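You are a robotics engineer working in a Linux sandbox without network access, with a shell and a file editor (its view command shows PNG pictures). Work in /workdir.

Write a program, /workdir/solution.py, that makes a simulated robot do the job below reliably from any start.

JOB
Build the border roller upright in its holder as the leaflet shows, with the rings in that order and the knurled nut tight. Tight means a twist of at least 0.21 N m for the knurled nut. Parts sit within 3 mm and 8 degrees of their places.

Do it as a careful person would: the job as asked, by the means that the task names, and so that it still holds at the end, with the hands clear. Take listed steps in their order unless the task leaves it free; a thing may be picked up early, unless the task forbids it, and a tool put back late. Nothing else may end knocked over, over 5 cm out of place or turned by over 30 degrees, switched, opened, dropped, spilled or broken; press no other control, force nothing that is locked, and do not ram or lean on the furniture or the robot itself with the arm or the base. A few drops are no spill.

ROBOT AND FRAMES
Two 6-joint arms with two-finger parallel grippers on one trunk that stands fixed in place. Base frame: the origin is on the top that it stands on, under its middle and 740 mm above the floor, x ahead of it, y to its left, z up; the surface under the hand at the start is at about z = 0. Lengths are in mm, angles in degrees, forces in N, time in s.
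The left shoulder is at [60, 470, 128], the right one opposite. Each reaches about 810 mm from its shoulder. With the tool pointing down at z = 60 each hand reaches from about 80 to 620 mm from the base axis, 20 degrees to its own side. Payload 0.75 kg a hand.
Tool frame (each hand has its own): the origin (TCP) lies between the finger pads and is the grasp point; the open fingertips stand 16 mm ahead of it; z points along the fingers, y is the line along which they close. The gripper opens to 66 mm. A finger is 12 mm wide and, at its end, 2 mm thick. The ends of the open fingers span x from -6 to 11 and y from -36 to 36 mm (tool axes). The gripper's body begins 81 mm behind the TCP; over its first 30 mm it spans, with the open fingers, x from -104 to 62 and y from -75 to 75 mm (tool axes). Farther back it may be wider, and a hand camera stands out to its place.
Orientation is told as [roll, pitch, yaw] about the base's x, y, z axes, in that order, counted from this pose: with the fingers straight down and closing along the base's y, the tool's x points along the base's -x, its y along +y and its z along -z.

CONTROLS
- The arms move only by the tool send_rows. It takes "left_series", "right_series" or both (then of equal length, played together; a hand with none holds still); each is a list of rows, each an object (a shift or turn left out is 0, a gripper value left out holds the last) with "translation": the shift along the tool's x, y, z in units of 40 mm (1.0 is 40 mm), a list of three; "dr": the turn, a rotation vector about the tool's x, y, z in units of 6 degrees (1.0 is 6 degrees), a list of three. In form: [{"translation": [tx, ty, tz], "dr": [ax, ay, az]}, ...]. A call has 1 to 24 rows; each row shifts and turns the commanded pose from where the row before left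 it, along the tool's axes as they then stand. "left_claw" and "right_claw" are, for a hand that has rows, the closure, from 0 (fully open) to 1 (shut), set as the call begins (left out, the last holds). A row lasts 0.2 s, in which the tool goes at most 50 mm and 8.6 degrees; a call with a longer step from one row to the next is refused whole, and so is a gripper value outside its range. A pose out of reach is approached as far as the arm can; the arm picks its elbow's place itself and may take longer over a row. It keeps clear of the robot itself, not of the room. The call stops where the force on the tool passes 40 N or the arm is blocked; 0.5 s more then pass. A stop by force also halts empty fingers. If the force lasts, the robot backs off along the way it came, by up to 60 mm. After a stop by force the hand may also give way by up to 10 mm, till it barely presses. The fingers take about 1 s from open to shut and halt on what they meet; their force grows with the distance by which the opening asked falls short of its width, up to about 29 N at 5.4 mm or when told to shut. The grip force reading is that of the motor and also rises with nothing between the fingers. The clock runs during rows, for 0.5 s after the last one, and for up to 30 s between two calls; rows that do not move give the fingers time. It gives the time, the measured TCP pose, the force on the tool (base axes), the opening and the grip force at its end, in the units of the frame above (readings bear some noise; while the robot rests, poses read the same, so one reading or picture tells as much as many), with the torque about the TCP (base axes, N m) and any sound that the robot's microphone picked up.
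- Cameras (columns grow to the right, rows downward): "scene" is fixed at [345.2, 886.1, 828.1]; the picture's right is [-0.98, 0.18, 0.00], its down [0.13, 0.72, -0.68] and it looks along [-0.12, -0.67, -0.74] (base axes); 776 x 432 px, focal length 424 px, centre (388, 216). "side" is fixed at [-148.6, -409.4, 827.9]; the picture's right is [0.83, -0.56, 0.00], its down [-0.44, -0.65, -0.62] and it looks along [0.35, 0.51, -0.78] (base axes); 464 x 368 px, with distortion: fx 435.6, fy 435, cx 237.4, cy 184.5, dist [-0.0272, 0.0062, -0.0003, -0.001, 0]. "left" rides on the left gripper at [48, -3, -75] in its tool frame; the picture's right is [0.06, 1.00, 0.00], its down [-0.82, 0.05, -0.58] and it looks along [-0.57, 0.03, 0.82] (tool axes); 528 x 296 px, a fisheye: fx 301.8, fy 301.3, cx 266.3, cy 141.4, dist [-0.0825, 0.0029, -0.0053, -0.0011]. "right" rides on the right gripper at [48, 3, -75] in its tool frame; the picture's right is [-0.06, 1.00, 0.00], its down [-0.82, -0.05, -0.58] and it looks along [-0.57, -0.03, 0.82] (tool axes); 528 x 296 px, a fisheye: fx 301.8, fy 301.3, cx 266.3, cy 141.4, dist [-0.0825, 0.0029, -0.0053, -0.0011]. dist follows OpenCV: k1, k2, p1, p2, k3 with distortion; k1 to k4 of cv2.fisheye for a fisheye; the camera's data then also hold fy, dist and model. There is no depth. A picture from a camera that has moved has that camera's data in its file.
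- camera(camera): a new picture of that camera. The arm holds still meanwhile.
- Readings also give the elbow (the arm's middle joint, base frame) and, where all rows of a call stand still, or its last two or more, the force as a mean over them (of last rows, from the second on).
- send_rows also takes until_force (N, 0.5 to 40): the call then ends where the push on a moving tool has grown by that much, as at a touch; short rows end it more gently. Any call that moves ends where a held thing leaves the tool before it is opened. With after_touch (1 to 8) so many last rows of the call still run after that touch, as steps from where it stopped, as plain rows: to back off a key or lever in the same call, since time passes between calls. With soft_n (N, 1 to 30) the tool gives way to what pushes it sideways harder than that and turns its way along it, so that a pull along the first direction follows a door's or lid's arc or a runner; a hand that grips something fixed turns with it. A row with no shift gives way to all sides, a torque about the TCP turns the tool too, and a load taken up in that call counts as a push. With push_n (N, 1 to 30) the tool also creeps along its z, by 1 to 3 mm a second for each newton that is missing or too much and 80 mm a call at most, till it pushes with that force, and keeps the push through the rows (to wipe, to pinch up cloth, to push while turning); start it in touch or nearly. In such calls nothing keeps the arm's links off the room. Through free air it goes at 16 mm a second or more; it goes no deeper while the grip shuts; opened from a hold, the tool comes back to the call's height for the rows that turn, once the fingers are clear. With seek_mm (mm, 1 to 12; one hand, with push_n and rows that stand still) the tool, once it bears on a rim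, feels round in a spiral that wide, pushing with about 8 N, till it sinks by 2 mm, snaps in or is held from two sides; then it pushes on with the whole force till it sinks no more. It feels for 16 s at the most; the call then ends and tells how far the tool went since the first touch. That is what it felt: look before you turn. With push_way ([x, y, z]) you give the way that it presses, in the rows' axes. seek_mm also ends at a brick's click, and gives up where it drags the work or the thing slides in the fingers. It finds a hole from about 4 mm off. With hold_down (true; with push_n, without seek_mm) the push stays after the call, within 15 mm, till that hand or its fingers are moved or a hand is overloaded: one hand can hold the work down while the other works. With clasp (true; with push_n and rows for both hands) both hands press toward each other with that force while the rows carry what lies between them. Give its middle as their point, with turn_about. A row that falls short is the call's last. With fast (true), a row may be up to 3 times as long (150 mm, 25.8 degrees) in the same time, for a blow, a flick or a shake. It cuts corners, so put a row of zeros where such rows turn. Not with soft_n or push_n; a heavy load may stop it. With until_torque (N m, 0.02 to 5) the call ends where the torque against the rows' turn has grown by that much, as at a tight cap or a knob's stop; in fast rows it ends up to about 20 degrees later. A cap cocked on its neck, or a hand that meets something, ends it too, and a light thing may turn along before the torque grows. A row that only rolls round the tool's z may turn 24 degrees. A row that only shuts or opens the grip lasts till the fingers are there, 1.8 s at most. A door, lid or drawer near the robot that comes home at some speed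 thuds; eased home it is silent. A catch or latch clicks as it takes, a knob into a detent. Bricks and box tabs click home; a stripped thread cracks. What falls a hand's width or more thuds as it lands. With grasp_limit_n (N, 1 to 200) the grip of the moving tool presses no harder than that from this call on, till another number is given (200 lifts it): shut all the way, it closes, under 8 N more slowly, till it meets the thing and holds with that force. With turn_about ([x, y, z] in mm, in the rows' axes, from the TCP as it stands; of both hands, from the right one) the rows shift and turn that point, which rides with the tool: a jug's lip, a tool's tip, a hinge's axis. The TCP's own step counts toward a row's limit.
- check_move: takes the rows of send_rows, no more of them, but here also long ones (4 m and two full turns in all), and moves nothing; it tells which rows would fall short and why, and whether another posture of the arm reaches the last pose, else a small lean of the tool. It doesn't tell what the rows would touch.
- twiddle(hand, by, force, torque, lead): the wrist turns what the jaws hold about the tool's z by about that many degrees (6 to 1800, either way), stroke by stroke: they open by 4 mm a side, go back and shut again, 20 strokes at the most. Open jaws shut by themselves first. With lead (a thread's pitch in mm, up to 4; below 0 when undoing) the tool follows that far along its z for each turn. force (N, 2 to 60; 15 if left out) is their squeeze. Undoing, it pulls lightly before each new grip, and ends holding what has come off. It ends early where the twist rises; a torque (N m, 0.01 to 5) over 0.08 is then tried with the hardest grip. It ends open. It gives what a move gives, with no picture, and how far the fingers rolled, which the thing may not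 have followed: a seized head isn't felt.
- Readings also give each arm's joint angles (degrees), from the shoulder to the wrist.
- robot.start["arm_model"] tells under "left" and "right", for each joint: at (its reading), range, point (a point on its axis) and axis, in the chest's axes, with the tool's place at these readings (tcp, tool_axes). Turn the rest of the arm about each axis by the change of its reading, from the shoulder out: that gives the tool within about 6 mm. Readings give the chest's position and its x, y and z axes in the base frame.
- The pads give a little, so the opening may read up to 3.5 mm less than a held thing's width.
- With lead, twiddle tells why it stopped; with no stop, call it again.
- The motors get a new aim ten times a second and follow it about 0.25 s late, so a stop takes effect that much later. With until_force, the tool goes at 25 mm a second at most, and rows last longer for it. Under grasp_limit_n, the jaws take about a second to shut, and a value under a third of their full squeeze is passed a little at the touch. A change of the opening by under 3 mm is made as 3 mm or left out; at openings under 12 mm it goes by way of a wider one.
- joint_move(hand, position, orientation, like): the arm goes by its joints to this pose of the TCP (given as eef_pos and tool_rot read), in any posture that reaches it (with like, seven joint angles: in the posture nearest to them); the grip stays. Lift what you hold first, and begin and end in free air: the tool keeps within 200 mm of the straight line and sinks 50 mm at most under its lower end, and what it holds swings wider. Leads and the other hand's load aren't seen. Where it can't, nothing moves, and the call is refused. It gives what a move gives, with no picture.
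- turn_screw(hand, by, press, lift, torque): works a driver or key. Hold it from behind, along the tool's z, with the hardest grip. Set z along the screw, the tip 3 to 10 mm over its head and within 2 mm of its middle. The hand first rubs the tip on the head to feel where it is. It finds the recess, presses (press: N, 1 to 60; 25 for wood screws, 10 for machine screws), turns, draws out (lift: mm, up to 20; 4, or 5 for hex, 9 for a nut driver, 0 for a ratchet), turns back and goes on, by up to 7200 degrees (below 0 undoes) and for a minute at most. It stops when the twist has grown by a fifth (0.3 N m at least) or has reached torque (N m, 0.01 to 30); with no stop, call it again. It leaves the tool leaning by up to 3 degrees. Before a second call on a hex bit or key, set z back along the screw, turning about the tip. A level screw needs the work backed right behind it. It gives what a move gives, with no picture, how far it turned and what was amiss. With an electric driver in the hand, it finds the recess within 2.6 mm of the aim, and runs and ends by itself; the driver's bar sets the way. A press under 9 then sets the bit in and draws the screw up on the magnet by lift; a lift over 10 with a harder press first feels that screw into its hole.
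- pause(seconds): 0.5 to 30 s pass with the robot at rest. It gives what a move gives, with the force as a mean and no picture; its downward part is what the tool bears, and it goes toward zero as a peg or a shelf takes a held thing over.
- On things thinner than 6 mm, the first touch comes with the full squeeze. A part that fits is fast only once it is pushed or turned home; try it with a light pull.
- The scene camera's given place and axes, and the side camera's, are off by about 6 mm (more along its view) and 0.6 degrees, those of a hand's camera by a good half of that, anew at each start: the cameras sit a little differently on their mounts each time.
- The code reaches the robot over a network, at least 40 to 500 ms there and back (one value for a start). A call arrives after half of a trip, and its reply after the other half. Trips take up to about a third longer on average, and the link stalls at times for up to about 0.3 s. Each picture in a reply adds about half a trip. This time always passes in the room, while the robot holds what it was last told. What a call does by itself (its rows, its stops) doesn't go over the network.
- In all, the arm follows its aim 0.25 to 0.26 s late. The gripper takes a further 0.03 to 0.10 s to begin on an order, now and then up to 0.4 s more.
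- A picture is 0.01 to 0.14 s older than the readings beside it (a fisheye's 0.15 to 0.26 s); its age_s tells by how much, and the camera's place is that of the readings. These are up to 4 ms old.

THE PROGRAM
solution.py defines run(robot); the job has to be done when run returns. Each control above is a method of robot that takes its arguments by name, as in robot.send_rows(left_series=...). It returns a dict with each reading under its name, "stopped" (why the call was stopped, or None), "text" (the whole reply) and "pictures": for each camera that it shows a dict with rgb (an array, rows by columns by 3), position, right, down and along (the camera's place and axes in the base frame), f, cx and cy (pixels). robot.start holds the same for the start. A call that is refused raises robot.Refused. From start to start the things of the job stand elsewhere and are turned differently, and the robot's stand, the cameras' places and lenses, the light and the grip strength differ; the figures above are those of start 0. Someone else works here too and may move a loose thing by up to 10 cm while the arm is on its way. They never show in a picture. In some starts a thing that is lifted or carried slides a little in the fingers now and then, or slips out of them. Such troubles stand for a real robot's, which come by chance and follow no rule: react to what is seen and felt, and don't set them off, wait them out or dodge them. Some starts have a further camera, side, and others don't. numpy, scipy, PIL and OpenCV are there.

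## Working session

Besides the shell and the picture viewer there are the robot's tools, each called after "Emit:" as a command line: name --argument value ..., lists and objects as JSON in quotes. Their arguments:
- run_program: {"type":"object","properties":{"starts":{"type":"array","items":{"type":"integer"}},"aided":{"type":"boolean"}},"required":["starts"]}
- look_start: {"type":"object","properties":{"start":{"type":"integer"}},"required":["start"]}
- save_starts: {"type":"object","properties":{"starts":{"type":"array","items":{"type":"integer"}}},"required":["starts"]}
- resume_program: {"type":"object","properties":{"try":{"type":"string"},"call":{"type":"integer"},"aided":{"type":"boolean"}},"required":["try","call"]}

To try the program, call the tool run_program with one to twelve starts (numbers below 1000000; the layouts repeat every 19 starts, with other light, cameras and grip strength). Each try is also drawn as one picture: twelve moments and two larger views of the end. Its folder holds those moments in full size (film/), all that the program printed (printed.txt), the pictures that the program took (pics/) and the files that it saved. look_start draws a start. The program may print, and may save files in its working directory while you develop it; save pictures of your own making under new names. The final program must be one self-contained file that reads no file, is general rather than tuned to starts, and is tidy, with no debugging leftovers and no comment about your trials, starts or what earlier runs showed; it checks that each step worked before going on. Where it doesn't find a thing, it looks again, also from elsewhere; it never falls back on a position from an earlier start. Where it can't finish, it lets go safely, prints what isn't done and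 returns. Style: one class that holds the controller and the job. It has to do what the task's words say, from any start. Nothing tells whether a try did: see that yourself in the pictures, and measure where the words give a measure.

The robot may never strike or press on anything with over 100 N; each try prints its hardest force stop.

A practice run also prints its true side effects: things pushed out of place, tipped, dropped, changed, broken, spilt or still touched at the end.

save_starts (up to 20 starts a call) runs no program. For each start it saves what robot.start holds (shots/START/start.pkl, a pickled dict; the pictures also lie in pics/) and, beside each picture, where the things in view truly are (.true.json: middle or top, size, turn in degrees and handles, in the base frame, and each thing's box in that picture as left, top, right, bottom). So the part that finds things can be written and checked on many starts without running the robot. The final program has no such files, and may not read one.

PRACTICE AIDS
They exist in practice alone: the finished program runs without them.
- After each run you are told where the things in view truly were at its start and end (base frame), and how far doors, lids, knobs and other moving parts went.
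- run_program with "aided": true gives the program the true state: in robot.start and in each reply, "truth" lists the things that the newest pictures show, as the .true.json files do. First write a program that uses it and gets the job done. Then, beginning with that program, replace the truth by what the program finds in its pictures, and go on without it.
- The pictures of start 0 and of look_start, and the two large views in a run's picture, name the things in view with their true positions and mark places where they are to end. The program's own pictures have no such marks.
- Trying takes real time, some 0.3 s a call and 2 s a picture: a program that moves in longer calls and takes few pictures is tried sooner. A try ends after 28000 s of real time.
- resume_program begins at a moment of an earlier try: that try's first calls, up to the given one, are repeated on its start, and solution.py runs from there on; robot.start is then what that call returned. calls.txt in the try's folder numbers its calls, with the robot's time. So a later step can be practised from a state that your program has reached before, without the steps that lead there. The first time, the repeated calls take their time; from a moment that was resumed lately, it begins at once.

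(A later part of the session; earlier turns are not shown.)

View /tmp/m.png

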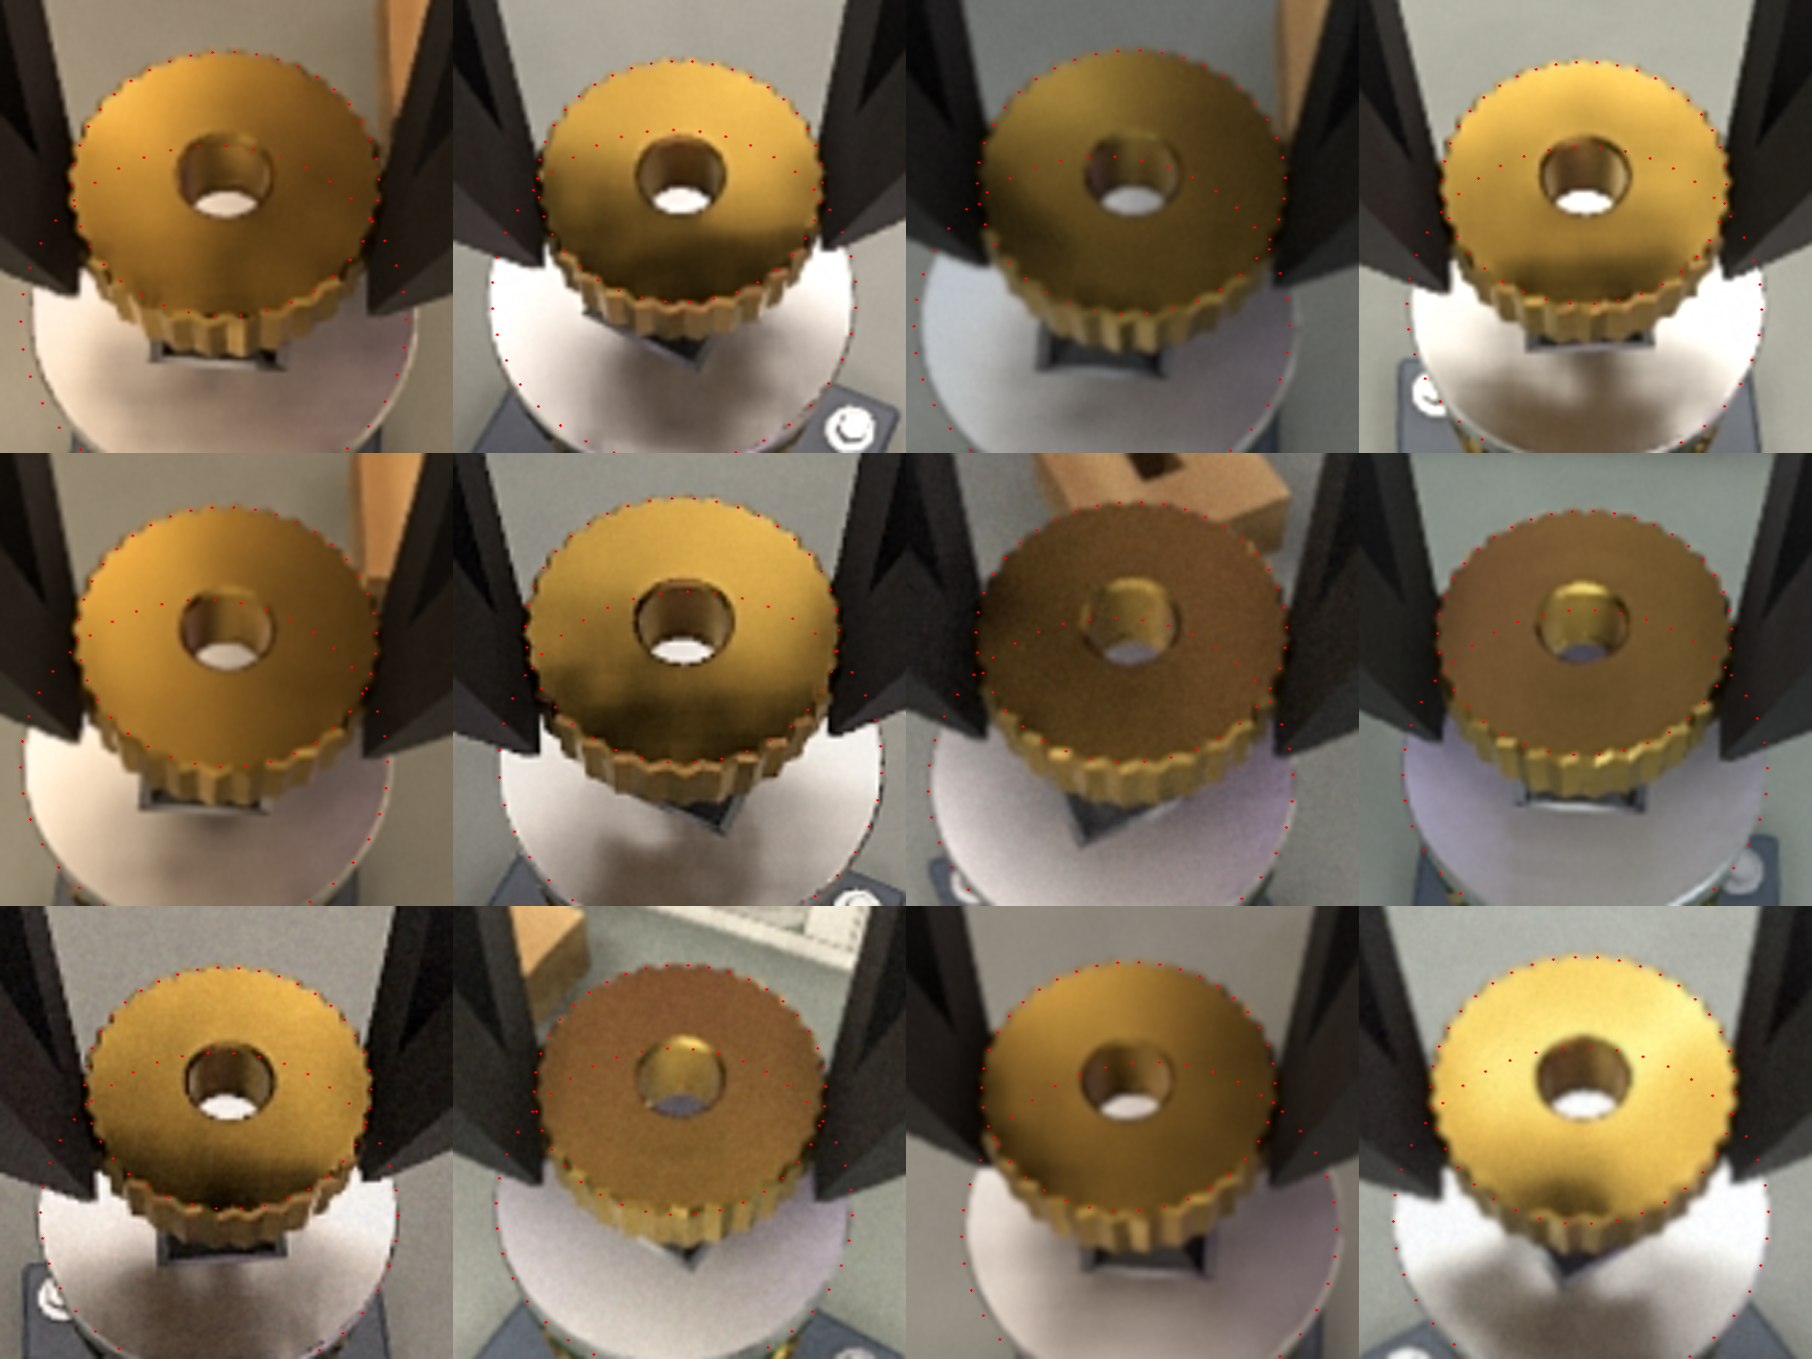

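```bash
cd /workdir; ls src dev; wc -l src/*.py; cat src/p0_geom.py src/p1_cam.py
```

```text
dev:
ba.py
ba_run.py
ba_run2.py
base0.py
build.py
bun.py
camu.py
core.py
cover.py
dat.py
e1.py
e2.py
e3.py
e4.py
ed1.py
ed2.py
ed3.py
fr.py
grip.py
k3.py
k4.py
kfit.py
kfit2.py
kin.py
l2.py
l3.py
l4.py
l5.py
lag.py
log.py
mh.py
mont.py
nt.sh
nutlib.py
off.py
old.py
r1.py
r2.py
r3.py
r4.py
rect.py
sub.py
t1.py
t2.py
t3.py
t4.py
t5.py
t6.py
t7.py
world.py
x1.py
x2.py
x3.py
x4.py
x5.py
y1.py
y10.py
y11.py
y2.py
y3.py
y4.py
y5.py
y6.py
y7.py
y8.py
y9.py

src:
p0_geom.py
p1_cam.py
p2_shapes.py
p3_motion.py
p4_see.py
p5_plan.py
p6_hand.py
p7_job.py
p9_run.py
  178 src/p0_geom.py
  179 src/p1_cam.py
  326 src/p2_shapes.py
  242 src/p3_motion.py
  184 src/p4_see.py
  117 src/p5_plan.py
  132 src/p6_hand.py
  233 src/p7_job.py
    4 src/p9_run.py
 1595 total
"""Builds the border roller on its spindle in the holder, as the leaflet shows.

The hand cameras survey the table, and views of the holder calibrate both arms.
Every part is looked at again before it is gripped, measured in the fingers,
threaded on the spindle and checked there.  Lengths are in mm, angles in degrees.
"""
from itertools import product
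from types import SimpleNamespace

import cv2
import numpy as np
from scipy.ndimage import maximum_filter
from scipy.optimize import least_squares
from scipy.spatial.transform import Rotation

UP = np.array([0.0, 0.0, 1.0])
DOWN = np.diag([-1.0, 1.0, -1.0])  # the tool's axes with the fingers straight down

# The arms.
UPPER_ARM, FOREARM, HAND, CRANK = 305.85, 300.0, 199.74, 11.227
JOINT_LOW = np.array([-170.0, -95.0, 21.0, -168.0, 14.0, -168.0])
JOINT_HIGH = np.array([170.0, 66.0, 168.0, 168.0, 121.0, 168.0])
JOINT_WEIGHTS = np.array([2, 2, 2, 1.5, 1.5, 0.6])
PARKED = np.array([0.0, -35.0, 105.0, 0.0, 105.0, 0.0])
SURVEY = np.array([
    [-10, 0, 70, 0, 100, 160], [30, -15, 85, 0, 100, 160], [30, -15, 85, 0, 115, 45],
    [50, 15, 55, 0, 115, 0], [50, 0, 70, 0, 115, -45], [50, 0, 70, 0, 100, -160],
    [30, -15, 85, 0, 100, -160], [40, 0, 70, 0, 115, 0], [0, -15, 85, 0, 115, 45]], float)
FULL_OPENING = 66.0
HOVER = 6.0  # the gap under a load while it is lined up
RING_GRIP = 8.0  # newtons; the rubber rings squash under more
RELAY_COST = 5.0
TIGHT = 0.21  # N m that the nut has to bear
STROKE = 155.0  # how far the wrist turns either way while it works the nut
PAD = np.array([2.0, 0.0, 12.0])  # the point between the fingertips that a grip centres on

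# Balls (x, y, z, radius) that fill a finger, from its pad outward, and the gripper's body.
FINGER_BALLS = np.array([
    [1, 2, 12, 4], [5, 2, 12, 4], [2, 4, 2, 8], [-6, 8, -12, 9], [8, 8, -12, 9], [-12, 13, -28, 12],
    [12, 13, -28, 12], [-14, 18, -46, 16], [14, 18, -46, 16], [-7, 18, -64, 15], [7, 18, -64, 15]], float)
BODY_BALLS = np.array(
    [[x, y, -93, 14] for x in (-8, 8) for y in range(-66, 67, 22)]
    + [[52, 0, -82, 14], [32, 0, -87, 10], [-50, 0, -122, 15], [-12, 0, -115, 34], [-12, 0, -155, 38]]
    + [[x, y, -116, 25] for x in (-102, -78) for y in (-8, 8)], float)


def turn(axis, angle):
    """Rotation matrices about the x, y or z axis (0, 1, 2), for any array of angles."""
    angle = np.radians(angle)
    i, j = (axis + 1) % 3, (axis + 2) % 3
    out = np.zeros(np.shape(angle) + (3, 3))
    out[..., axis, axis] = 1
    out[..., i, i] = out[..., j, j] = np.cos(angle)
    out[..., j, i] = np.sin(angle)
    out[..., i, j] = -np.sin(angle)
    return out


def from_vector(vector):
    return Rotation.from_rotvec(vector, degrees=True).as_matrix()


def to_vector(axes):
    return Rotation.from_matrix(axes).as_rotvec(degrees=True)


def apply(axes, vector):
    return np.einsum("...ij,...j->...i", axes, vector)


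def norm(vector):
    return np.linalg.norm(vector, axis=-1)


def unit(vector):
    return vector / (norm(vector)[..., None] + 1e-12)


def heading(vector):
    return np.degrees(np.arctan2(vector[..., 1], vector[..., 0]))


def wrap(angle, period=360.0):
    return (angle + period / 2) % period - period / 2


def lean(axis):
    """The angle between a unit vector and the vertical."""
    return np.degrees(np.arccos(np.clip(np.abs(axis[..., 2]), 0, 1)))


def without(things, *dropped):
    return [thing for thing in things if not any(thing is other for other in dropped)]


def forward(side, joints):
    """The TCP (from the shoulder), the tool's axes and the elbow for these joint angles."""
    swing, shoulder, elbow, roll, pitch, spin = np.moveaxis(joints, -1, 0)
    plane = turn(2, side * swing)
    forearm = plane @ turn(1, shoulder + elbow)
    axes = forearm @ turn(2, side * roll) @ turn(1, pitch) @ turn(2, side * spin)
    bend = UPPER_ARM * (plane @ turn(1, shoulder + CRANK))[..., 2]
    return bend + FOREARM * forearm[..., 2] + HAND * axes[..., 2], axes, bend


def inverse(side, tcp, axes):
    """Joint angles for a TCP given from the shoulder; the arm is stretched where it is too far."""
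    wrist = tcp - HAND * axes[..., 2]
    span = norm(wrist)
    rise = np.degrees(np.arccos(wrist[..., 2] / span))
    spread = (UPPER_ARM ** 2 - FOREARM ** 2) / span
    upper = rise - np.degrees(np.arccos(np.clip((span + spread) / (2 * UPPER_ARM), -1, 1)))
    lower = rise + np.degrees(np.arccos(np.clip((span - spread) / (2 * FOREARM), -1, 1)))
    local = turn(1, -lower) @ turn(2, -heading(wrist)) @ axes
    return np.stack([
        side * heading(wrist), upper - CRANK, lower - upper + CRANK, side * heading(local[..., 2]),
        np.degrees(np.arccos(np.clip(local[..., 2, 2], -1, 1))),
        side * np.degrees(np.arctan2(local[..., 2, 1], -local[..., 2, 0]))], -1)


def within_limits(joints):
    return ((joints >= JOINT_LOW) & (joints <= JOINT_HIGH)).all(-1)


def cramp(joints):
    """How near the joints are to their limits: 0 well clear of them, and 1 for each that is at one."""
    edge = np.minimum(joints - JOINT_LOW, JOINT_HIGH - joints)
    return (np.maximum(1 - edge / [8, 8, 22, 15, 12, 15], 0) ** 2).sum(-1)


def typical_lag(joints):
    """How far each joint rests from its command, after moving down (row 0) or up (row 1) its range."""
    level = np.sin(np.radians(joints[1] + joints[2]))
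    reach = (UPPER_ARM * np.sin(np.radians(joints[1] + CRANK)) + FOREARM * level) / 400
    sag = np.array([0, reach - 0.13, 0.46 * level, 0, 0, 0])
    return sag + np.outer([1, -1], [0.15, 0.62 * reach + 0.06, 0.33, 0.13, 0.15, 0.12])


def eased(length, step):
    """Fractions of a way that starts and ends gently, in strides of at most `step`."""
    count = int(np.ceil(length / step)) + 2
    strides = np.minimum(np.minimum(np.arange(count), np.arange(count)[::-1]) + 1, 3)
    return np.cumsum(strides) / strides.sum()


def rows_between(tcp, axes, goal, goal_axes):
    """Rows of send_rows that lead straight from one commanded pose to the next."""
    twist = to_vector(axes.T @ goal_axes)
    if norm(goal - tcp) + norm(twist[:2]) < 1e-4:
        count = int(abs(twist[2]) // 23) + 1
        return [{"dr": [0.0, 0.0, twist[2] / count / 6]}] * count
    count = int(max(norm(goal - tcp) // 48, norm(twist) // 8.3)) + 1
    return [{"translation": ((axes @ from_vector(twist * i / count)).T @ (goal - tcp) / count / 40).tolist(),
             "dr": (twist / count / 6).tolist()} for i in range(count)]


def post(place, radius, top):
    """Distance function of an upright cylinder that stands on the table."""
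    def distance(points):
        out, over = norm(points[..., :2] - place[:2]) - radius, points[..., 2] - top
        return np.where((out > 0) & (over > 0), np.hypot(out, over), np.maximum(out, over))
    return distance


def rod(start, end, radius):
    """Distance function of a rod with round ends."""
    def distance(points):
        along = np.clip((points - start) @ (end - start) / norm(end - start) ** 2, 0, 1)
        return norm(points - start - along[..., None] * (end - start)) - radius
    return distance


def slab(middle, axes, half):
    """Distance function of a box."""
    def distance(points):
        out = np.abs((points - middle) @ axes) - half
        return norm(np.maximum(out, 0)) + np.minimum(out.max(-1), 0)
    return distance


# ------------------------------------------------------------------ pictures

LENS_PLACE = np.array([48.0, 3.0, -74.5])  # on the right hand; the left one is its mirror image
# Expected errors of six joint readings, the shoulder's place, and the camera's place and turn on its mount.
FIT_SPREAD = np.array([1.5, 1.5, 1.5, 2.5, 2.5, 2.5, 4, 4, 4, 3, 3, 5, 0.4, 0.4, 0.4])
WORK_AREA = np.array([[-80.0, -620.0], [700.0, 720.0]])
SEARCH_PLACES = np.array([[x, y, 0.0] for x in (190, 430) for y in (-560, -330, -110, 110, 330, 560)])
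UNKNOWN_TOP = 170.0  # the height of the tallest thing that may stand where nothing has been seen yet


def bend_angle(lens, angle):
    square = angle * angle
    k1, k2, k3, k4 = lens["dist"]
    return 1 + square * (k1 + square * (k2 + square * (k3 + square * k4)))


def to_pixels(lens, points):
    """Pixels of points given in a fisheye camera's axes."""
    out = np.maximum(np.hypot(points[..., 0], points[..., 1]), 1e-9)
    angle = np.minimum(np.arctan2(out, points[..., 2]), 1.35)
    scale = angle * bend_angle(lens, angle) / out
    return points[..., :2] * scale[..., None] * [lens["f"], lens["fy"]] + [lens["cx"], lens["cy"]]


def pixel_rays(lens, pixels):
    flat = (pixels - [lens["cx"], lens["cy"]]) / [lens["f"], lens["fy"]]
    angle = norm(flat)
    for _ in range(10):
        angle = norm(flat) / bend_angle(lens, angle)
    return np.concatenate([unit(flat) * np.sin(angle)[..., None], np.cos(angle)[..., None]], -1)


def camera_pose(arm, read, fit):
    """The true place and axes of a hand camera; `fit` holds the errors that FIT_SPREAD lists."""
    tcp, axes, _ = forward(arm.side, read + fit[:6])
    place = LENS_PLACE * [1, arm.side, 1] + arm.mount @ fit[9:12]
    return arm.shoulder + fit[6:9] + tcp + axes @ place, axes @ arm.mount @ from_vector(fit[12:])


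def eye(view):
    return camera_pose(view.arm, view.read, view.arm.fit)


def project(view, points):
    place, axes = eye(view)
    return to_pixels(view.arm.lens, (points - place) @ axes)


def sample(image, pixels):
    """The image at an array of pixels with two or more axes; zero outside it."""
    grid = pixels.reshape(-1, pixels.shape[-2], 2).astype(np.float32)
    out = cv2.remap(image, grid, None, cv2.INTER_LINEAR)
    return out.reshape(pixels.shape[:-1] + image.shape[2:])


def plane(area, height, step):
    """A grid of points on a level plane; its first axis runs along x and its second along y."""
    x, y = np.meshgrid(*(np.arange(low, high, step) for low, high in area.T), indexing="ij")
    return np.stack([x, y, np.full_like(x, height)], -1)


def around(place, reach):
    return place[:2] + np.array([[-reach], [reach]])


def from_above(view, grid):
    """The picture laid onto a grid of points, and where it is not hidden by the fingers."""
    pixels = project(view, grid)
    return sample(view.image, pixels), sample(view.clear, pixels) > 0.99


def correlate(field, kernel):
    return cv2.filter2D(field.astype(np.float32), -1, kernel.astype(np.float32), borderType=cv2.BORDER_CONSTANT)


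def like_table(colours):
    """Which colours, given as shares of the table's, could be the bare table's."""
    level = colours.mean(-1)
    return (level > 0.7) & (level < 1.25) & (np.ptp(colours, axis=-1) < 0.13 * level)


def edge_field(views, grid):
    """Edges that the views agree on in a plane, as complex numbers at twice the angle of their normal."""
    total, weights = np.zeros(grid.shape[:2], complex), np.zeros(grid.shape[:2])
    colours = np.zeros(grid.shape)
    for view in views:
        image, seen = from_above(view, grid)
        slope = cv2.Sobel(image, -1, 0, 1) / 8 + 1j * cv2.Sobel(image, -1, 1, 0) / 8
        edge = (slope * slope).sum(-1)
        offset = eye(view)[0] - grid
        weight = cv2.erode(seen.astype(np.uint8), np.ones((3, 3))) * offset[..., 2] / norm(offset) ** 3 * 1e6
        total += weight * edge / (np.abs(edge) + 0.04 ** 2)
        colours += weight[..., None] * image
        weights += weight
    return total / (weights + 0.3), colours / (weights[..., None] + 1e-6), weights


def match_outline(field, points, tangents, step):
    """How well an edge field bears out an outline that is laid on each of its cells, up to 1."""
    half = int(np.abs(points[:, :2]).max() / step) + 4
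    kernel = np.zeros((2 * half + 1, 2 * half + 1), complex)
    cells = np.round(points[:, :2] / step).astype(int) + half
    np.add.at(kernel, tuple(cells.T), -(tangents[:, 0] + 1j * tangents[:, 1]) ** 2 / len(points))
    return correlate(field.real, kernel.real) + correlate(field.imag, kernel.imag)


def peaks(score, floor, apart, most):
    """Cells of the highest local maxima of a score."""
    cells = np.argwhere((score == maximum_filter(score, apart)) & (score > floor))
    return sorted(map(tuple, cells), key=lambda cell: -score[cell])[:most]


def find_edges(view, thing, reach):
    """Searches the picture across a thing's expected outline, by `reach` pixels either way."""
    place, axes = eye(view)
    points, tangents = thing.outline((place - thing.place) @ thing.axes)
    seen = (points @ thing.axes.T + thing.place - place) @ axes
    pixels = to_pixels(view.arm.lens, seen)
    along = unit(to_pixels(view.arm.lens, seen + 0.1 * tangents @ thing.axes.T @ axes) - pixels)
    across = along[:, ::-1] * [-1, 1]
    offsets = np.arange(-reach - 1.5, reach + 1.6, 0.5)
    probes = pixels[:, None] + offsets[:, None] * across[:, None]
    shown = (sample(view.clear, probes[:, len(offsets) // 2 + np.array([-3, 0, 3])]) > 0.99).all(1)
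    profile = sum(sample(view.image, probes + shift * along[:, None]) for shift in (-1.5, 0, 1.5)) / 3
    slope = norm(profile[:, 3:] - profile[:, :-3])
    offsets = (offsets[3:] + offsets[:-3]) / 2
    crest = np.where((slope[:, 1:-1] >= slope[:, 2:]) & (slope[:, 1:-1] >= slope[:, :-2]), slope[:, 1:-1], 0)
    best = np.argmax(np.sqrt(crest) * np.exp(-0.5 * (offsets[1:-1] / reach) ** 2), 1)
    before, top, after = (slope[np.arange(len(best)), best + shift] for shift in range(3))
    offset = offsets[best + 1] + 0.25 * np.clip((after - before) / np.maximum(2 * top - before - after, 1e-6), -2, 2)
    found = shown & (crest.max(1) > 0) & (top > view.grain)
    return SimpleNamespace(
        view=view, thing=thing, points=points[found], across=across[found], offset=offset[found],
        pixels=(pixels + offset[:, None] * across)[found], shown=int(shown.sum()), total=len(points))


def adjust(marks, things, freedom, softness, arms=()):
    """Moves the things, and calibrates the arms, till the outlines lie on the edges that were marked.

    `freedom` is the expected error of each thing along and about its own x, y and z, through its middle.
    """
    marks = [mark for mark in marks if len(mark.points)]
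    free = np.flatnonzero(freedom)
    starts = [(thing.place, thing.axes) for thing in things]
    fixed = [eye(mark.view) for mark in marks]

    def misses(values):
        for i, arm in enumerate(arms):
            arm.fit = values[15 * i:15 * i + 15] * FIT_SPREAD
        for thing, (place, axes), share in zip(things, starts, values[15 * len(arms):].reshape(len(things), -1)):
            change = np.zeros(6)
            change[free] = share * np.asarray(freedom)[free]
            thing.axes = axes @ from_vector(change[3:])
            thing.place = place + axes @ change[:3] + (axes - thing.axes)[:, 2] * thing.height / 2
        out = []
        for mark, (place, axes) in zip(marks, [eye(mark.view) for mark in marks] if arms else fixed):
            seen = (mark.points @ mark.thing.axes.T + mark.thing.place - place) @ axes
            miss = ((to_pixels(mark.view.arm.lens, seen) - mark.pixels) * mark.across).sum(1) / softness
            out.append(np.sign(miss) * np.sqrt(np.log1p(miss * miss)) * softness)
        return np.concatenate(out + [values])

    first = np.concatenate([arm.fit / FIT_SPREAD for arm in arms] + [np.zeros(len(free) * len(things))])
    misses(least_squares(misses, first, max_nfev=15, ftol=1e-4).x)


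def snap(thing, views, freedom, reaches=(5, 3, 2)):
    """Fits a thing to its edges in the views; gives the share of its visible outline that they bear out."""
    for reach in reaches:
        adjust([find_edges(view, thing, reach) for view in views], [thing], freedom, reach / 4)
    return support(thing, views)


def support(thing, views, least=0.4):
    marks = [find_edges(view, thing, 3) for view in views]
    marks = [mark for mark in marks if mark.shown > least * mark.total]
    near = [np.abs(mark.offset) < max(1.2, 150 / norm(eye(mark.view)[0] - thing.place)) for mark in marks]
    return sum(hits.sum() for hits in near) / max(sum(mark.shown for mark in marks), 1)
```

```bash
cd /workdir; cat src/p2_shapes.py
```

```text
# ------------------------------------------------------------------ the things of the job

PLATE, PLATE_TOP, PLATE_ROUNDING = (45.1, 55.1), 9.0, 4.1
BOSS, BOSS_TOP, SOCKET_MOUTH = 22.2, 34.4, 9.25
LEAFLET_HALF, LEAFLET_SLANT = 210.0, 30.0
BLOCK, BLOCK_TOP, BOTTLE_TOP = 35.0, 32.0, 120.0


def circle(radius, height, count, middle=(0, 0)):
    """Points, tangents and outward normals of a level circle."""
    out = turn(2, np.arange(count) * 360 / count)
    return out[..., 0] * radius + [*middle, height], out[..., 1], out[..., 0]


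def rectangle(half_x, half_y, height, count, part=0.85):
    """Points, tangents and outward normals of the middle part of a level rectangle's sides."""
    sides = np.repeat(turn(2, np.arange(4) * 90), count, 0)
    run = np.tile(np.linspace(-part, part, count), 4)[:, None]
    return (sides[..., 0] + run * sides[..., 1]) * [half_x, half_y, 0] + height * UP, sides[..., 1], sides[..., 0]


def joined(*pieces):
    """Points and tangents of several pieces of outline, each with a mask of what is visible."""
    return (np.vstack([piece[0][shown] for piece, shown in pieces]),
            np.vstack([piece[1][shown] for piece, shown in pieces]))


def holder_outline(viewer):
    def beside_boss(points):
        heights = np.linspace(0, 1, 6)[:, None] * (BOSS_TOP - points[:, 2]) / (viewer[2] - points[:, 2])
        return np.abs((points + heights[..., None] * (viewer - points))[..., :2]).max(-1).min(0) > BOSS + 3

    points, tangents, normals = rectangle(PLATE[0] - PLATE_ROUNDING, PLATE[1] - PLATE_ROUNDING, 0, 14, 0.9)
    points[:, 2] = np.where(((viewer - points) * normals).sum(1) > 0, PLATE_ROUNDING, PLATE_TOP - PLATE_ROUNDING)
    rim = unit(np.cross(tangents, viewer - points))
    points = points + rim * PLATE_ROUNDING * np.sign((rim * normals).sum(1))[:, None]
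    pieces = [((points, tangents), beside_boss(points)), (rectangle(BOSS, BOSS, BOSS_TOP, 10), slice(None)),
              (rectangle(SOCKET_MOUTH, SOCKET_MOUTH, BOSS_TOP, 4, 0.7), slice(None))]
    for middle in product((-32, 32), (-42, 42)):
        washer = circle(7.3, 9.3, 10, middle)
        facing = ((viewer - washer[0]) * washer[2]).sum(1) > -0.3 * viewer[2]
        pieces.append((washer, beside_boss(washer[0]) & facing))
    return joined(*pieces)


def new_holder(place, axes):
    def distance(points):
        return np.minimum(slab(holder.place, holder.axes, np.array([*PLATE, PLATE_TOP + 5]))(points),
                          slab(holder.place, holder.axes, np.array([BOSS, BOSS, BOSS_TOP]))(points))

    holder = SimpleNamespace(place=place, axes=axes, outline=holder_outline, height=BOSS_TOP, solids=[distance])
    return holder


def spot_holder(view, area, yaws):
    """The best place and yaw in one picture for the holder's dark plate on the bare table, with a score."""
    step = 3.0
    grid = plane(area, 6.0, step)
    image, seen = from_above(view, grid)
    level = image.mean(-1)
    dark = seen & (level > 0.25) & (level < 0.8) & (image[..., 2] > 1.12 * image[..., 0]) & (np.ptp(image, axis=-1) < 0.42)
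    bare = seen & like_table(image)
    best = (0.0, None, None)
    for yaw in yaws:
        local = plane(np.array([[-90, -90], [91, 91]]), 0, step) @ turn(2, yaw)
        out = (np.abs(local[..., :2]) - PLATE).max(-1)
        inside, outside = (out > -16) & (out < 0), (out > 0) & (out < 14)
        score = correlate(dark, inside / inside.sum()) * correlate(bare, outside / outside.sum())
        if score.max() > best[0]:
            best = (score.max(), grid[np.unravel_index(score.argmax(), score.shape)] * [1, 1, 0], yaw)
    return best


# Radius of the top face, thickness and width in the fingers.
SIZES = {"end disc": (25.2, 10.0, 51.0), "spacer": (18.85, 10.0, 38.0), "nut": (15.4, 12.0, 31.0),
         "blue ring": (24.0, 16.0, 50.0), "red ring": (24.0, 16.0, 50.0),
         "yellow ring": (24.0, 16.0, 50.0), "green ring": (24.0, 16.0, 50.0)}
LEAFLET_ORDER = ("end disc", "blue ring", "spacer", "red ring", "spacer", "yellow ring", "spacer", "green ring",
                 "end disc")
# Heights along the spindle, from the end of its foot.
COLLAR_LOW, COLLAR_HIGH, BAR_TOP, TAPER_TOP, STUD_TOP = 24.0, 30.0, 139.0, 145.0, 157.0
BAR, COLLAR, STUD = 7.0, 15.0, 3.8
SEAT = 10.0  # the height of the foot's end in the holder
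# Freedoms of a fit (see `adjust`).
FLAT, UPRIGHT, ANY_WAY = (10, 10, 0, 0, 0, 0), (10, 10, 0, 0, 0, 15), (10, 10, 10, 10, 10, 10)
CALIBRATING, IN_HAND, STACKED = (30, 30, 0, 0, 0, 10), (3, 1, 1.5, 0.4, 1.2, 0.3), (0.7, 0.7, 5, 0, 0, 0)


def new_part(name, place, axes):
    """A ring, spacer, end disc or nut; its place is the middle of its lower face."""
    radius, height, width = SIZES[name]

    def outline(viewer):
        top, bottom = circle(radius, height, 40), circle(radius, 0, 40)
        facing = ((viewer - bottom[0]) * bottom[2]).sum(1) / (viewer[2] - height)
        if name == "spacer":
            return joined((top, facing < 0.03), (bottom, facing >= 0.03))
        return joined((top, slice(None)))

    part = SimpleNamespace(name=name, place=place, axes=axes, outline=outline, height=height, width=width)
    part.balls = np.c_[circle(width / 2 - 9, height / 2, 8)[0], np.full(8, 9.0)]
    part.solids = [lambda points: post(np.zeros(2), width / 2, height)((points - part.place) @ part.axes)]
    return part


def upright_lines(feet, low, high, count):
    """Points and tangents of lines along z that rise from the given points of the xy plane."""
    heights = np.tile(np.linspace(low, high, count), len(feet))
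    return np.c_[np.repeat(feet, count, 0), heights], np.tile(UP, (len(heights), 1))


def spindle_outline(viewer):
    def beside_bar(points):
        share = np.linspace(0, 1, 12)[:, None, None] * 30 / norm(viewer - points)[:, None]
        path = points + share * (viewer - points)
        return (np.abs(path[..., :2]).max(-1) > BAR + 0.5).all(0)

    corners = np.array([[1, 1], [-1, 1], [-1, -1], [1, -1]]) * BAR
    toward = unit(viewer[:2])
    sideways = np.array([-toward[1], toward[0]])
    bearing = (corners - viewer[:2]) @ sideways / ((viewer[:2] - corners) @ toward)
    facing = np.abs(viewer[:2]) > BAR + 0.15 * norm(viewer[:2])
    shown = {np.argmin(bearing), np.argmax(bearing)} | ({np.argmax(corners @ toward)} if facing.all() else set())
    bar = upright_lines(corners[sorted(shown)], COLLAR_HIGH + 8, BAR_TOP - 3, 18)
    stud = upright_lines(np.outer([-STUD, STUD], sideways), TAPER_TOP + 2, STUD_TOP - 2, 3)
    collar = circle(COLLAR - 0.7, COLLAR_HIGH if viewer[2] > COLLAR_HIGH else COLLAR_LOW, 32)
    tip = circle(STUD - 0.5, STUD_TOP, 10)
    ends = [rectangle(BAR, BAR, height, 6, 0.7) for height in (COLLAR_HIGH, BAR_TOP)]
    foot = upright_lines(corners[sorted(shown)], 3, COLLAR_LOW - 8, 4)
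    side_on = viewer[2] < 0.6 * norm(viewer[:2])
    ends += [rectangle(BAR, BAR, 0, 6, 0.7)] * int(side_on)
    return joined((bar, slice(None)), (stud, slice(None)), (collar, beside_bar(collar[0])), (foot, slice(side_on * 99)),
                  (tip, (tip[2][:, :2] @ toward) * np.sign(viewer[2] - STUD_TOP) < -0.5),
                  *((end, end[2][:, :2] @ toward > 0.6) for end in ends))


def new_spindle(place, axes):
    """The spindle; its place is the end of its foot."""
    def distance(points):
        local = (points - spindle.place) @ spindle.axes
        return np.minimum(rod(4 * UP, (STUD_TOP - 9) * UP, 9.5)(local), norm(local - COLLAR_LOW * UP) - COLLAR)

    balls = np.array([[0, 0, height, 9.5] for height in np.linspace(9, STUD_TOP - 9, 11)] + [[0, 0, COLLAR_LOW + 3, COLLAR]])
    spindle = SimpleNamespace(name="spindle", place=place, axes=axes, outline=spindle_outline, height=STUD_TOP,
                              width=2 * BAR, balls=balls, solids=[distance])
    return spindle


def face_colour(part, views):
    """The median colour of a part's top face, from those pictures that show it."""
    radius = SIZES[part.name][0]
    points = circle(max(radius - 6, 0.5 * radius + 6.3) if part.name != "nut" else 10, part.height, 24)[0]
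    found = [from_above(view, (points @ part.axes.T + part.place)[None]) for view in views]
    colours = [colour for image, seen in found for colour in image[seen]]
    return np.median(colours, axis=0) if len(colours) > 8 else np.ones(3)


def names_for(colour):
    """The parts that may have this colour."""
    red, green, blue = colour
    if green > 1.13 * max(red, blue):
        return {"green ring"}
    if blue > 1.45 * red:
        return {"blue ring"}
    if blue < 0.76 * green and red > 0.9 * green:
        return {"yellow ring", "nut"}
    if red > 1.4 * max(green, blue):
        return {"red ring"}
    return {name for name, fits in (("spacer", green < 0.78), ("end disc", green > 0.45), ("nut", green > 1.35)) if fits}


def read_hole(part, views):
    """Turns a part's axes to its square hole; gives how plainly that shows."""
    local = plane(around(np.zeros(2), 14), part.height - 0.5, 0.5)
    field = edge_field(views, local @ part.axes.T + part.place)[0][norm(local[..., :2]) < 13]
    moment = (field * field).mean()
    part.axes = part.axes @ turn(2, np.angle(moment, deg=True) / 4)
    return abs(moment)


def in_sight(place, views, most=6):
    """The nearest pictures in which a place is not hidden by the fingers."""
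    showing = [view for view in views if sample(view.clear, project(view, place[None, None]))[0, 0] > 0.99]
    return sorted(showing, key=lambda view: norm(eye(view)[0] - place))[:most]


def spot_parts(views, area):
    """The rings, spacers, end discs and the nut that lie flat on the table, the surest first."""
    step = 2.0
    found = []
    for height, kinds in ((11, ("end disc", "spacer", "nut")), (16, ("blue ring",))):
        grid = plane(area, height, step)
        field = edge_field(views, grid)[0]
        for kind in kinds:
            score = match_outline(field, *circle(SIZES[kind][0], 0, 120)[:2], step)
            for cell in peaks(score, 0.25, 11, 14):
                part = new_part(kind, grid[cell] * [1, 1, 0], np.eye(3))
                showing = in_sight(part.place, views)
                names = [name for name in names_for(face_colour(part, showing)) if SIZES[name] == SIZES[kind]]
                if names:
                    part = new_part(names[0], part.place, part.axes)
                    part.score = snap(part, showing, FLAT, (4, 2.5)) + score[cell]
                    holed = kind == "nut" or read_hole(part, showing) > 0.022
                    if part.score > (1.15 if holed else 1.55):
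                        found.append(part)
    found.sort(key=lambda part: -part.score)
    return [part for i, part in enumerate(found) if all(norm(part.place - other.place) > 28 for other in found[:i])]


def fit_spindle(place, axes, views, freedom):
    """The spindle fitted from a rough pose, in whichever turn about its length suits the pictures best."""
    tries = [new_spindle(place, axes @ turn(2, roll)) for roll in (0, 22, 45, 68)]
    for spindle in tries:
        spindle.score = snap(spindle, views, freedom, (5, 3, 2))
    return max(tries, key=lambda spindle: spindle.score)


def standing_spindles(views, area, taken):
    """Fits of a spindle that stands on the bare table, clear of the things in `taken`, found by its collar."""
    step = 2.0
    grid = plane(area, COLLAR_HIGH - 1, step)
    field, colours, weights = edge_field(views, grid)
    apart = np.min([solid(grid * [1, 1, 0]) for thing in taken for solid in thing.solids], axis=0)
    halo = np.abs(norm(plane(around(np.zeros(2), 50), 0, step)) - 35) < 12
    strange = correlate((weights > 0) & (apart > 12) & ~like_table(colours), halo / halo.sum())
    score = match_outline(field, *circle(COLLAR - 0.5, 0, 80)[:2], step) * (apart > 4) * (strange < 0.15)
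    return [fit_spindle(grid[cell] * [1, 1, 0], np.eye(3), in_sight(grid[cell] + 50 * UP, views), UPRIGHT)
            for cell in peaks(score, 0.15, 11, 4)]


def lying_spindles(views, area, taken):
    """Fits of a spindle that lies on the table or across something low, found by the two edges of its bar."""
    step, yaws = 2.0, turn(2, np.arange(0, 180, 3))
    points, tangents, _ = (part[np.r_[50:100, 150:200]] for part in rectangle(50, BAR, 0, 50, 1))
    found = []
    for height in (14, 22, 32):
        grid = plane(area, height, step)
        field = edge_field(views, grid)[0]
        clear = np.min([solid(grid) for thing in taken for solid in thing.solids], axis=0) > 2
        scores = np.array([match_outline(field, points @ axes.T, tangents @ axes.T, step) for axes in yaws]) * clear
        for cell, way in product(peaks(scores.max(0), 0.3, 41, 3), (90, -90)):
            axes = yaws[scores[:, cell[0], cell[1]].argmax()] @ turn(1, way)
            showing = in_sight(grid[cell], views, 8)
            spindle = new_spindle(grid[cell] - BAR * UP - 80 * axes[:, 2], axes)
            snap(spindle, showing, (10, 10, 0, 10, 10, 10), (4, 2.5))
            slid = [new_spindle(spindle.place + slide * spindle.axes[:, 2], spindle.axes) for slide in range(-40, 41, 4)]
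            spindle = max(slid, key=lambda spindle: support(spindle, showing))
            spindle.score = snap(spindle, showing, ANY_WAY, (4, 2.5))
            found.append(spindle)
    return found


def spot_spindle(views, area, taken):
    """A list of the spindle where the pictures show it best, or an empty one."""
    def believable(spindle):
        axis = spindle.place + spindle.balls[:, :3] @ spindle.axes.T
        room = min(solid(axis).min() for thing in taken for solid in thing.solids)
        return spindle.score > 0.62 and min(room, axis[:, 2].min()) > 3.5

    found = list(filter(believable, standing_spindles(views, area, taken)))
    if all(spindle.score < 0.75 for spindle in found):
        found += filter(believable, lying_spindles(views, area, taken))
    return sorted(found, key=lambda spindle: spindle.score)[-1:]


def best_match(field, grid, outline, yaws, weight=None):
    """The score, place and axes at which a level outline suits an edge field best."""
    best = (-1.0, None, None)
    for axes in turn(2, np.array(yaws)):
        score = match_outline(field, outline[0] @ axes.T, outline[1] @ axes.T, grid[1, 0, 0] - grid[0, 0, 0])
        score = score * weight(axes) if weight else score
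        if score.max() > best[0]:
            best = (score.max(), grid[np.unravel_index(score.argmax(), score.shape)] * [1, 1, 0], axes)
    return best


def spot_leaflet(views):
    """The leaflet's slanted stand, found by its lower edge with the pale paper behind it; None if it does not show."""
    step = 4.0
    grid = plane(WORK_AREA, 3, step)
    field, colours, _ = edge_field(views, grid)
    paper = np.clip((colours.min(-1) - 1.05) * 8, 0, 1)
    local = plane(around(np.zeros(2), 250), 0, step)

    def paper_behind(axes):
        depth, run = np.moveaxis((local @ axes)[..., :2], -1, 0)
        band = (depth > 0) & (depth < 24) & (np.abs(run) < LEAFLET_HALF)
        return correlate(paper, band / band.sum())

    edge = np.outer(np.linspace(-LEAFLET_HALF, LEAFLET_HALF, 200), [0, 1, 0]), np.tile([0.0, 1.0, 0.0], (200, 1))
    score, place, axes = best_match(field, grid, edge, np.arange(-45, 45, 1.5), paper_behind)
    if score < 0.12:
        return None
    slanted = axes @ turn(1, LEAFLET_SLANT)
    return SimpleNamespace(place=place, axes=slanted, solids=[
        slab(place + slanted @ [60, 0, 150], slanted, np.array([64, LEAFLET_HALF + 6, 156])),
        slab(place + axes @ [120, 0, 20], axes, np.array([90, LEAFLET_HALF + 6, 20]))])


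def spot_clutter(views, known):
    """The wooden block, and whatever else that is large and pale or coloured, taken as tall as a bottle."""
    step = 3.0
    grid = plane(WORK_AREA, BLOCK_TOP, step)
    field, colours, _ = edge_field(views, grid)
    wooden = colours[..., 0] > 1.3 * colours[..., 2]
    share = correlate(wooden, np.full((17, 17), 1 / 289))
    score, place, axes = best_match(field, grid, rectangle(BLOCK, BLOCK, 0, 30), range(0, 90, 5), lambda _: share)
    solids = [slab(place, axes, np.array([BLOCK + 1, BLOCK + 1, BLOCK_TOP]))] if score > 0.25 else []
    apart = np.min([solid(grid * [1, 1, 0]) for solid in solids + [s for thing in known for s in thing.solids]], axis=0)
    level = colours.mean(-1)
    coloured = (np.ptp(colours, axis=-1) > 0.2 * level) & (colours.max(-1) > 0.5)
    strange = (coloured | (level > 1.27)) & (apart > 25)
    for operation, size in ((cv2.MORPH_OPEN, 2), (cv2.MORPH_CLOSE, 13), (cv2.MORPH_OPEN, 9)):
        strange = cv2.morphologyEx(strange.astype(np.uint8), operation, np.ones((size, size)))
    _, labels, boxes, _ = cv2.connectedComponentsWithStats(strange)
    large = (labels > 0) & (boxes[:, 2:4].max(1) * step > 78)[labels]
    large[:-14] |= (large & coloured)[14:]  # a bottle's coloured shoulder shows behind its foot
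    gap = cv2.distanceTransform((~large).astype(np.uint8), cv2.DIST_L2, 5) * step - 12

    def distance(points):
        cells = np.clip(np.round((points[..., :2] - WORK_AREA[0]) / step).astype(int), 0, np.array(gap.shape) - 1)
        return np.hypot(np.clip(gap[cells[..., 0], cells[..., 1]], 0, 999), np.maximum(points[..., 2] - BOTTLE_TOP, 0))

    return SimpleNamespace(solids=solids + [distance])
```

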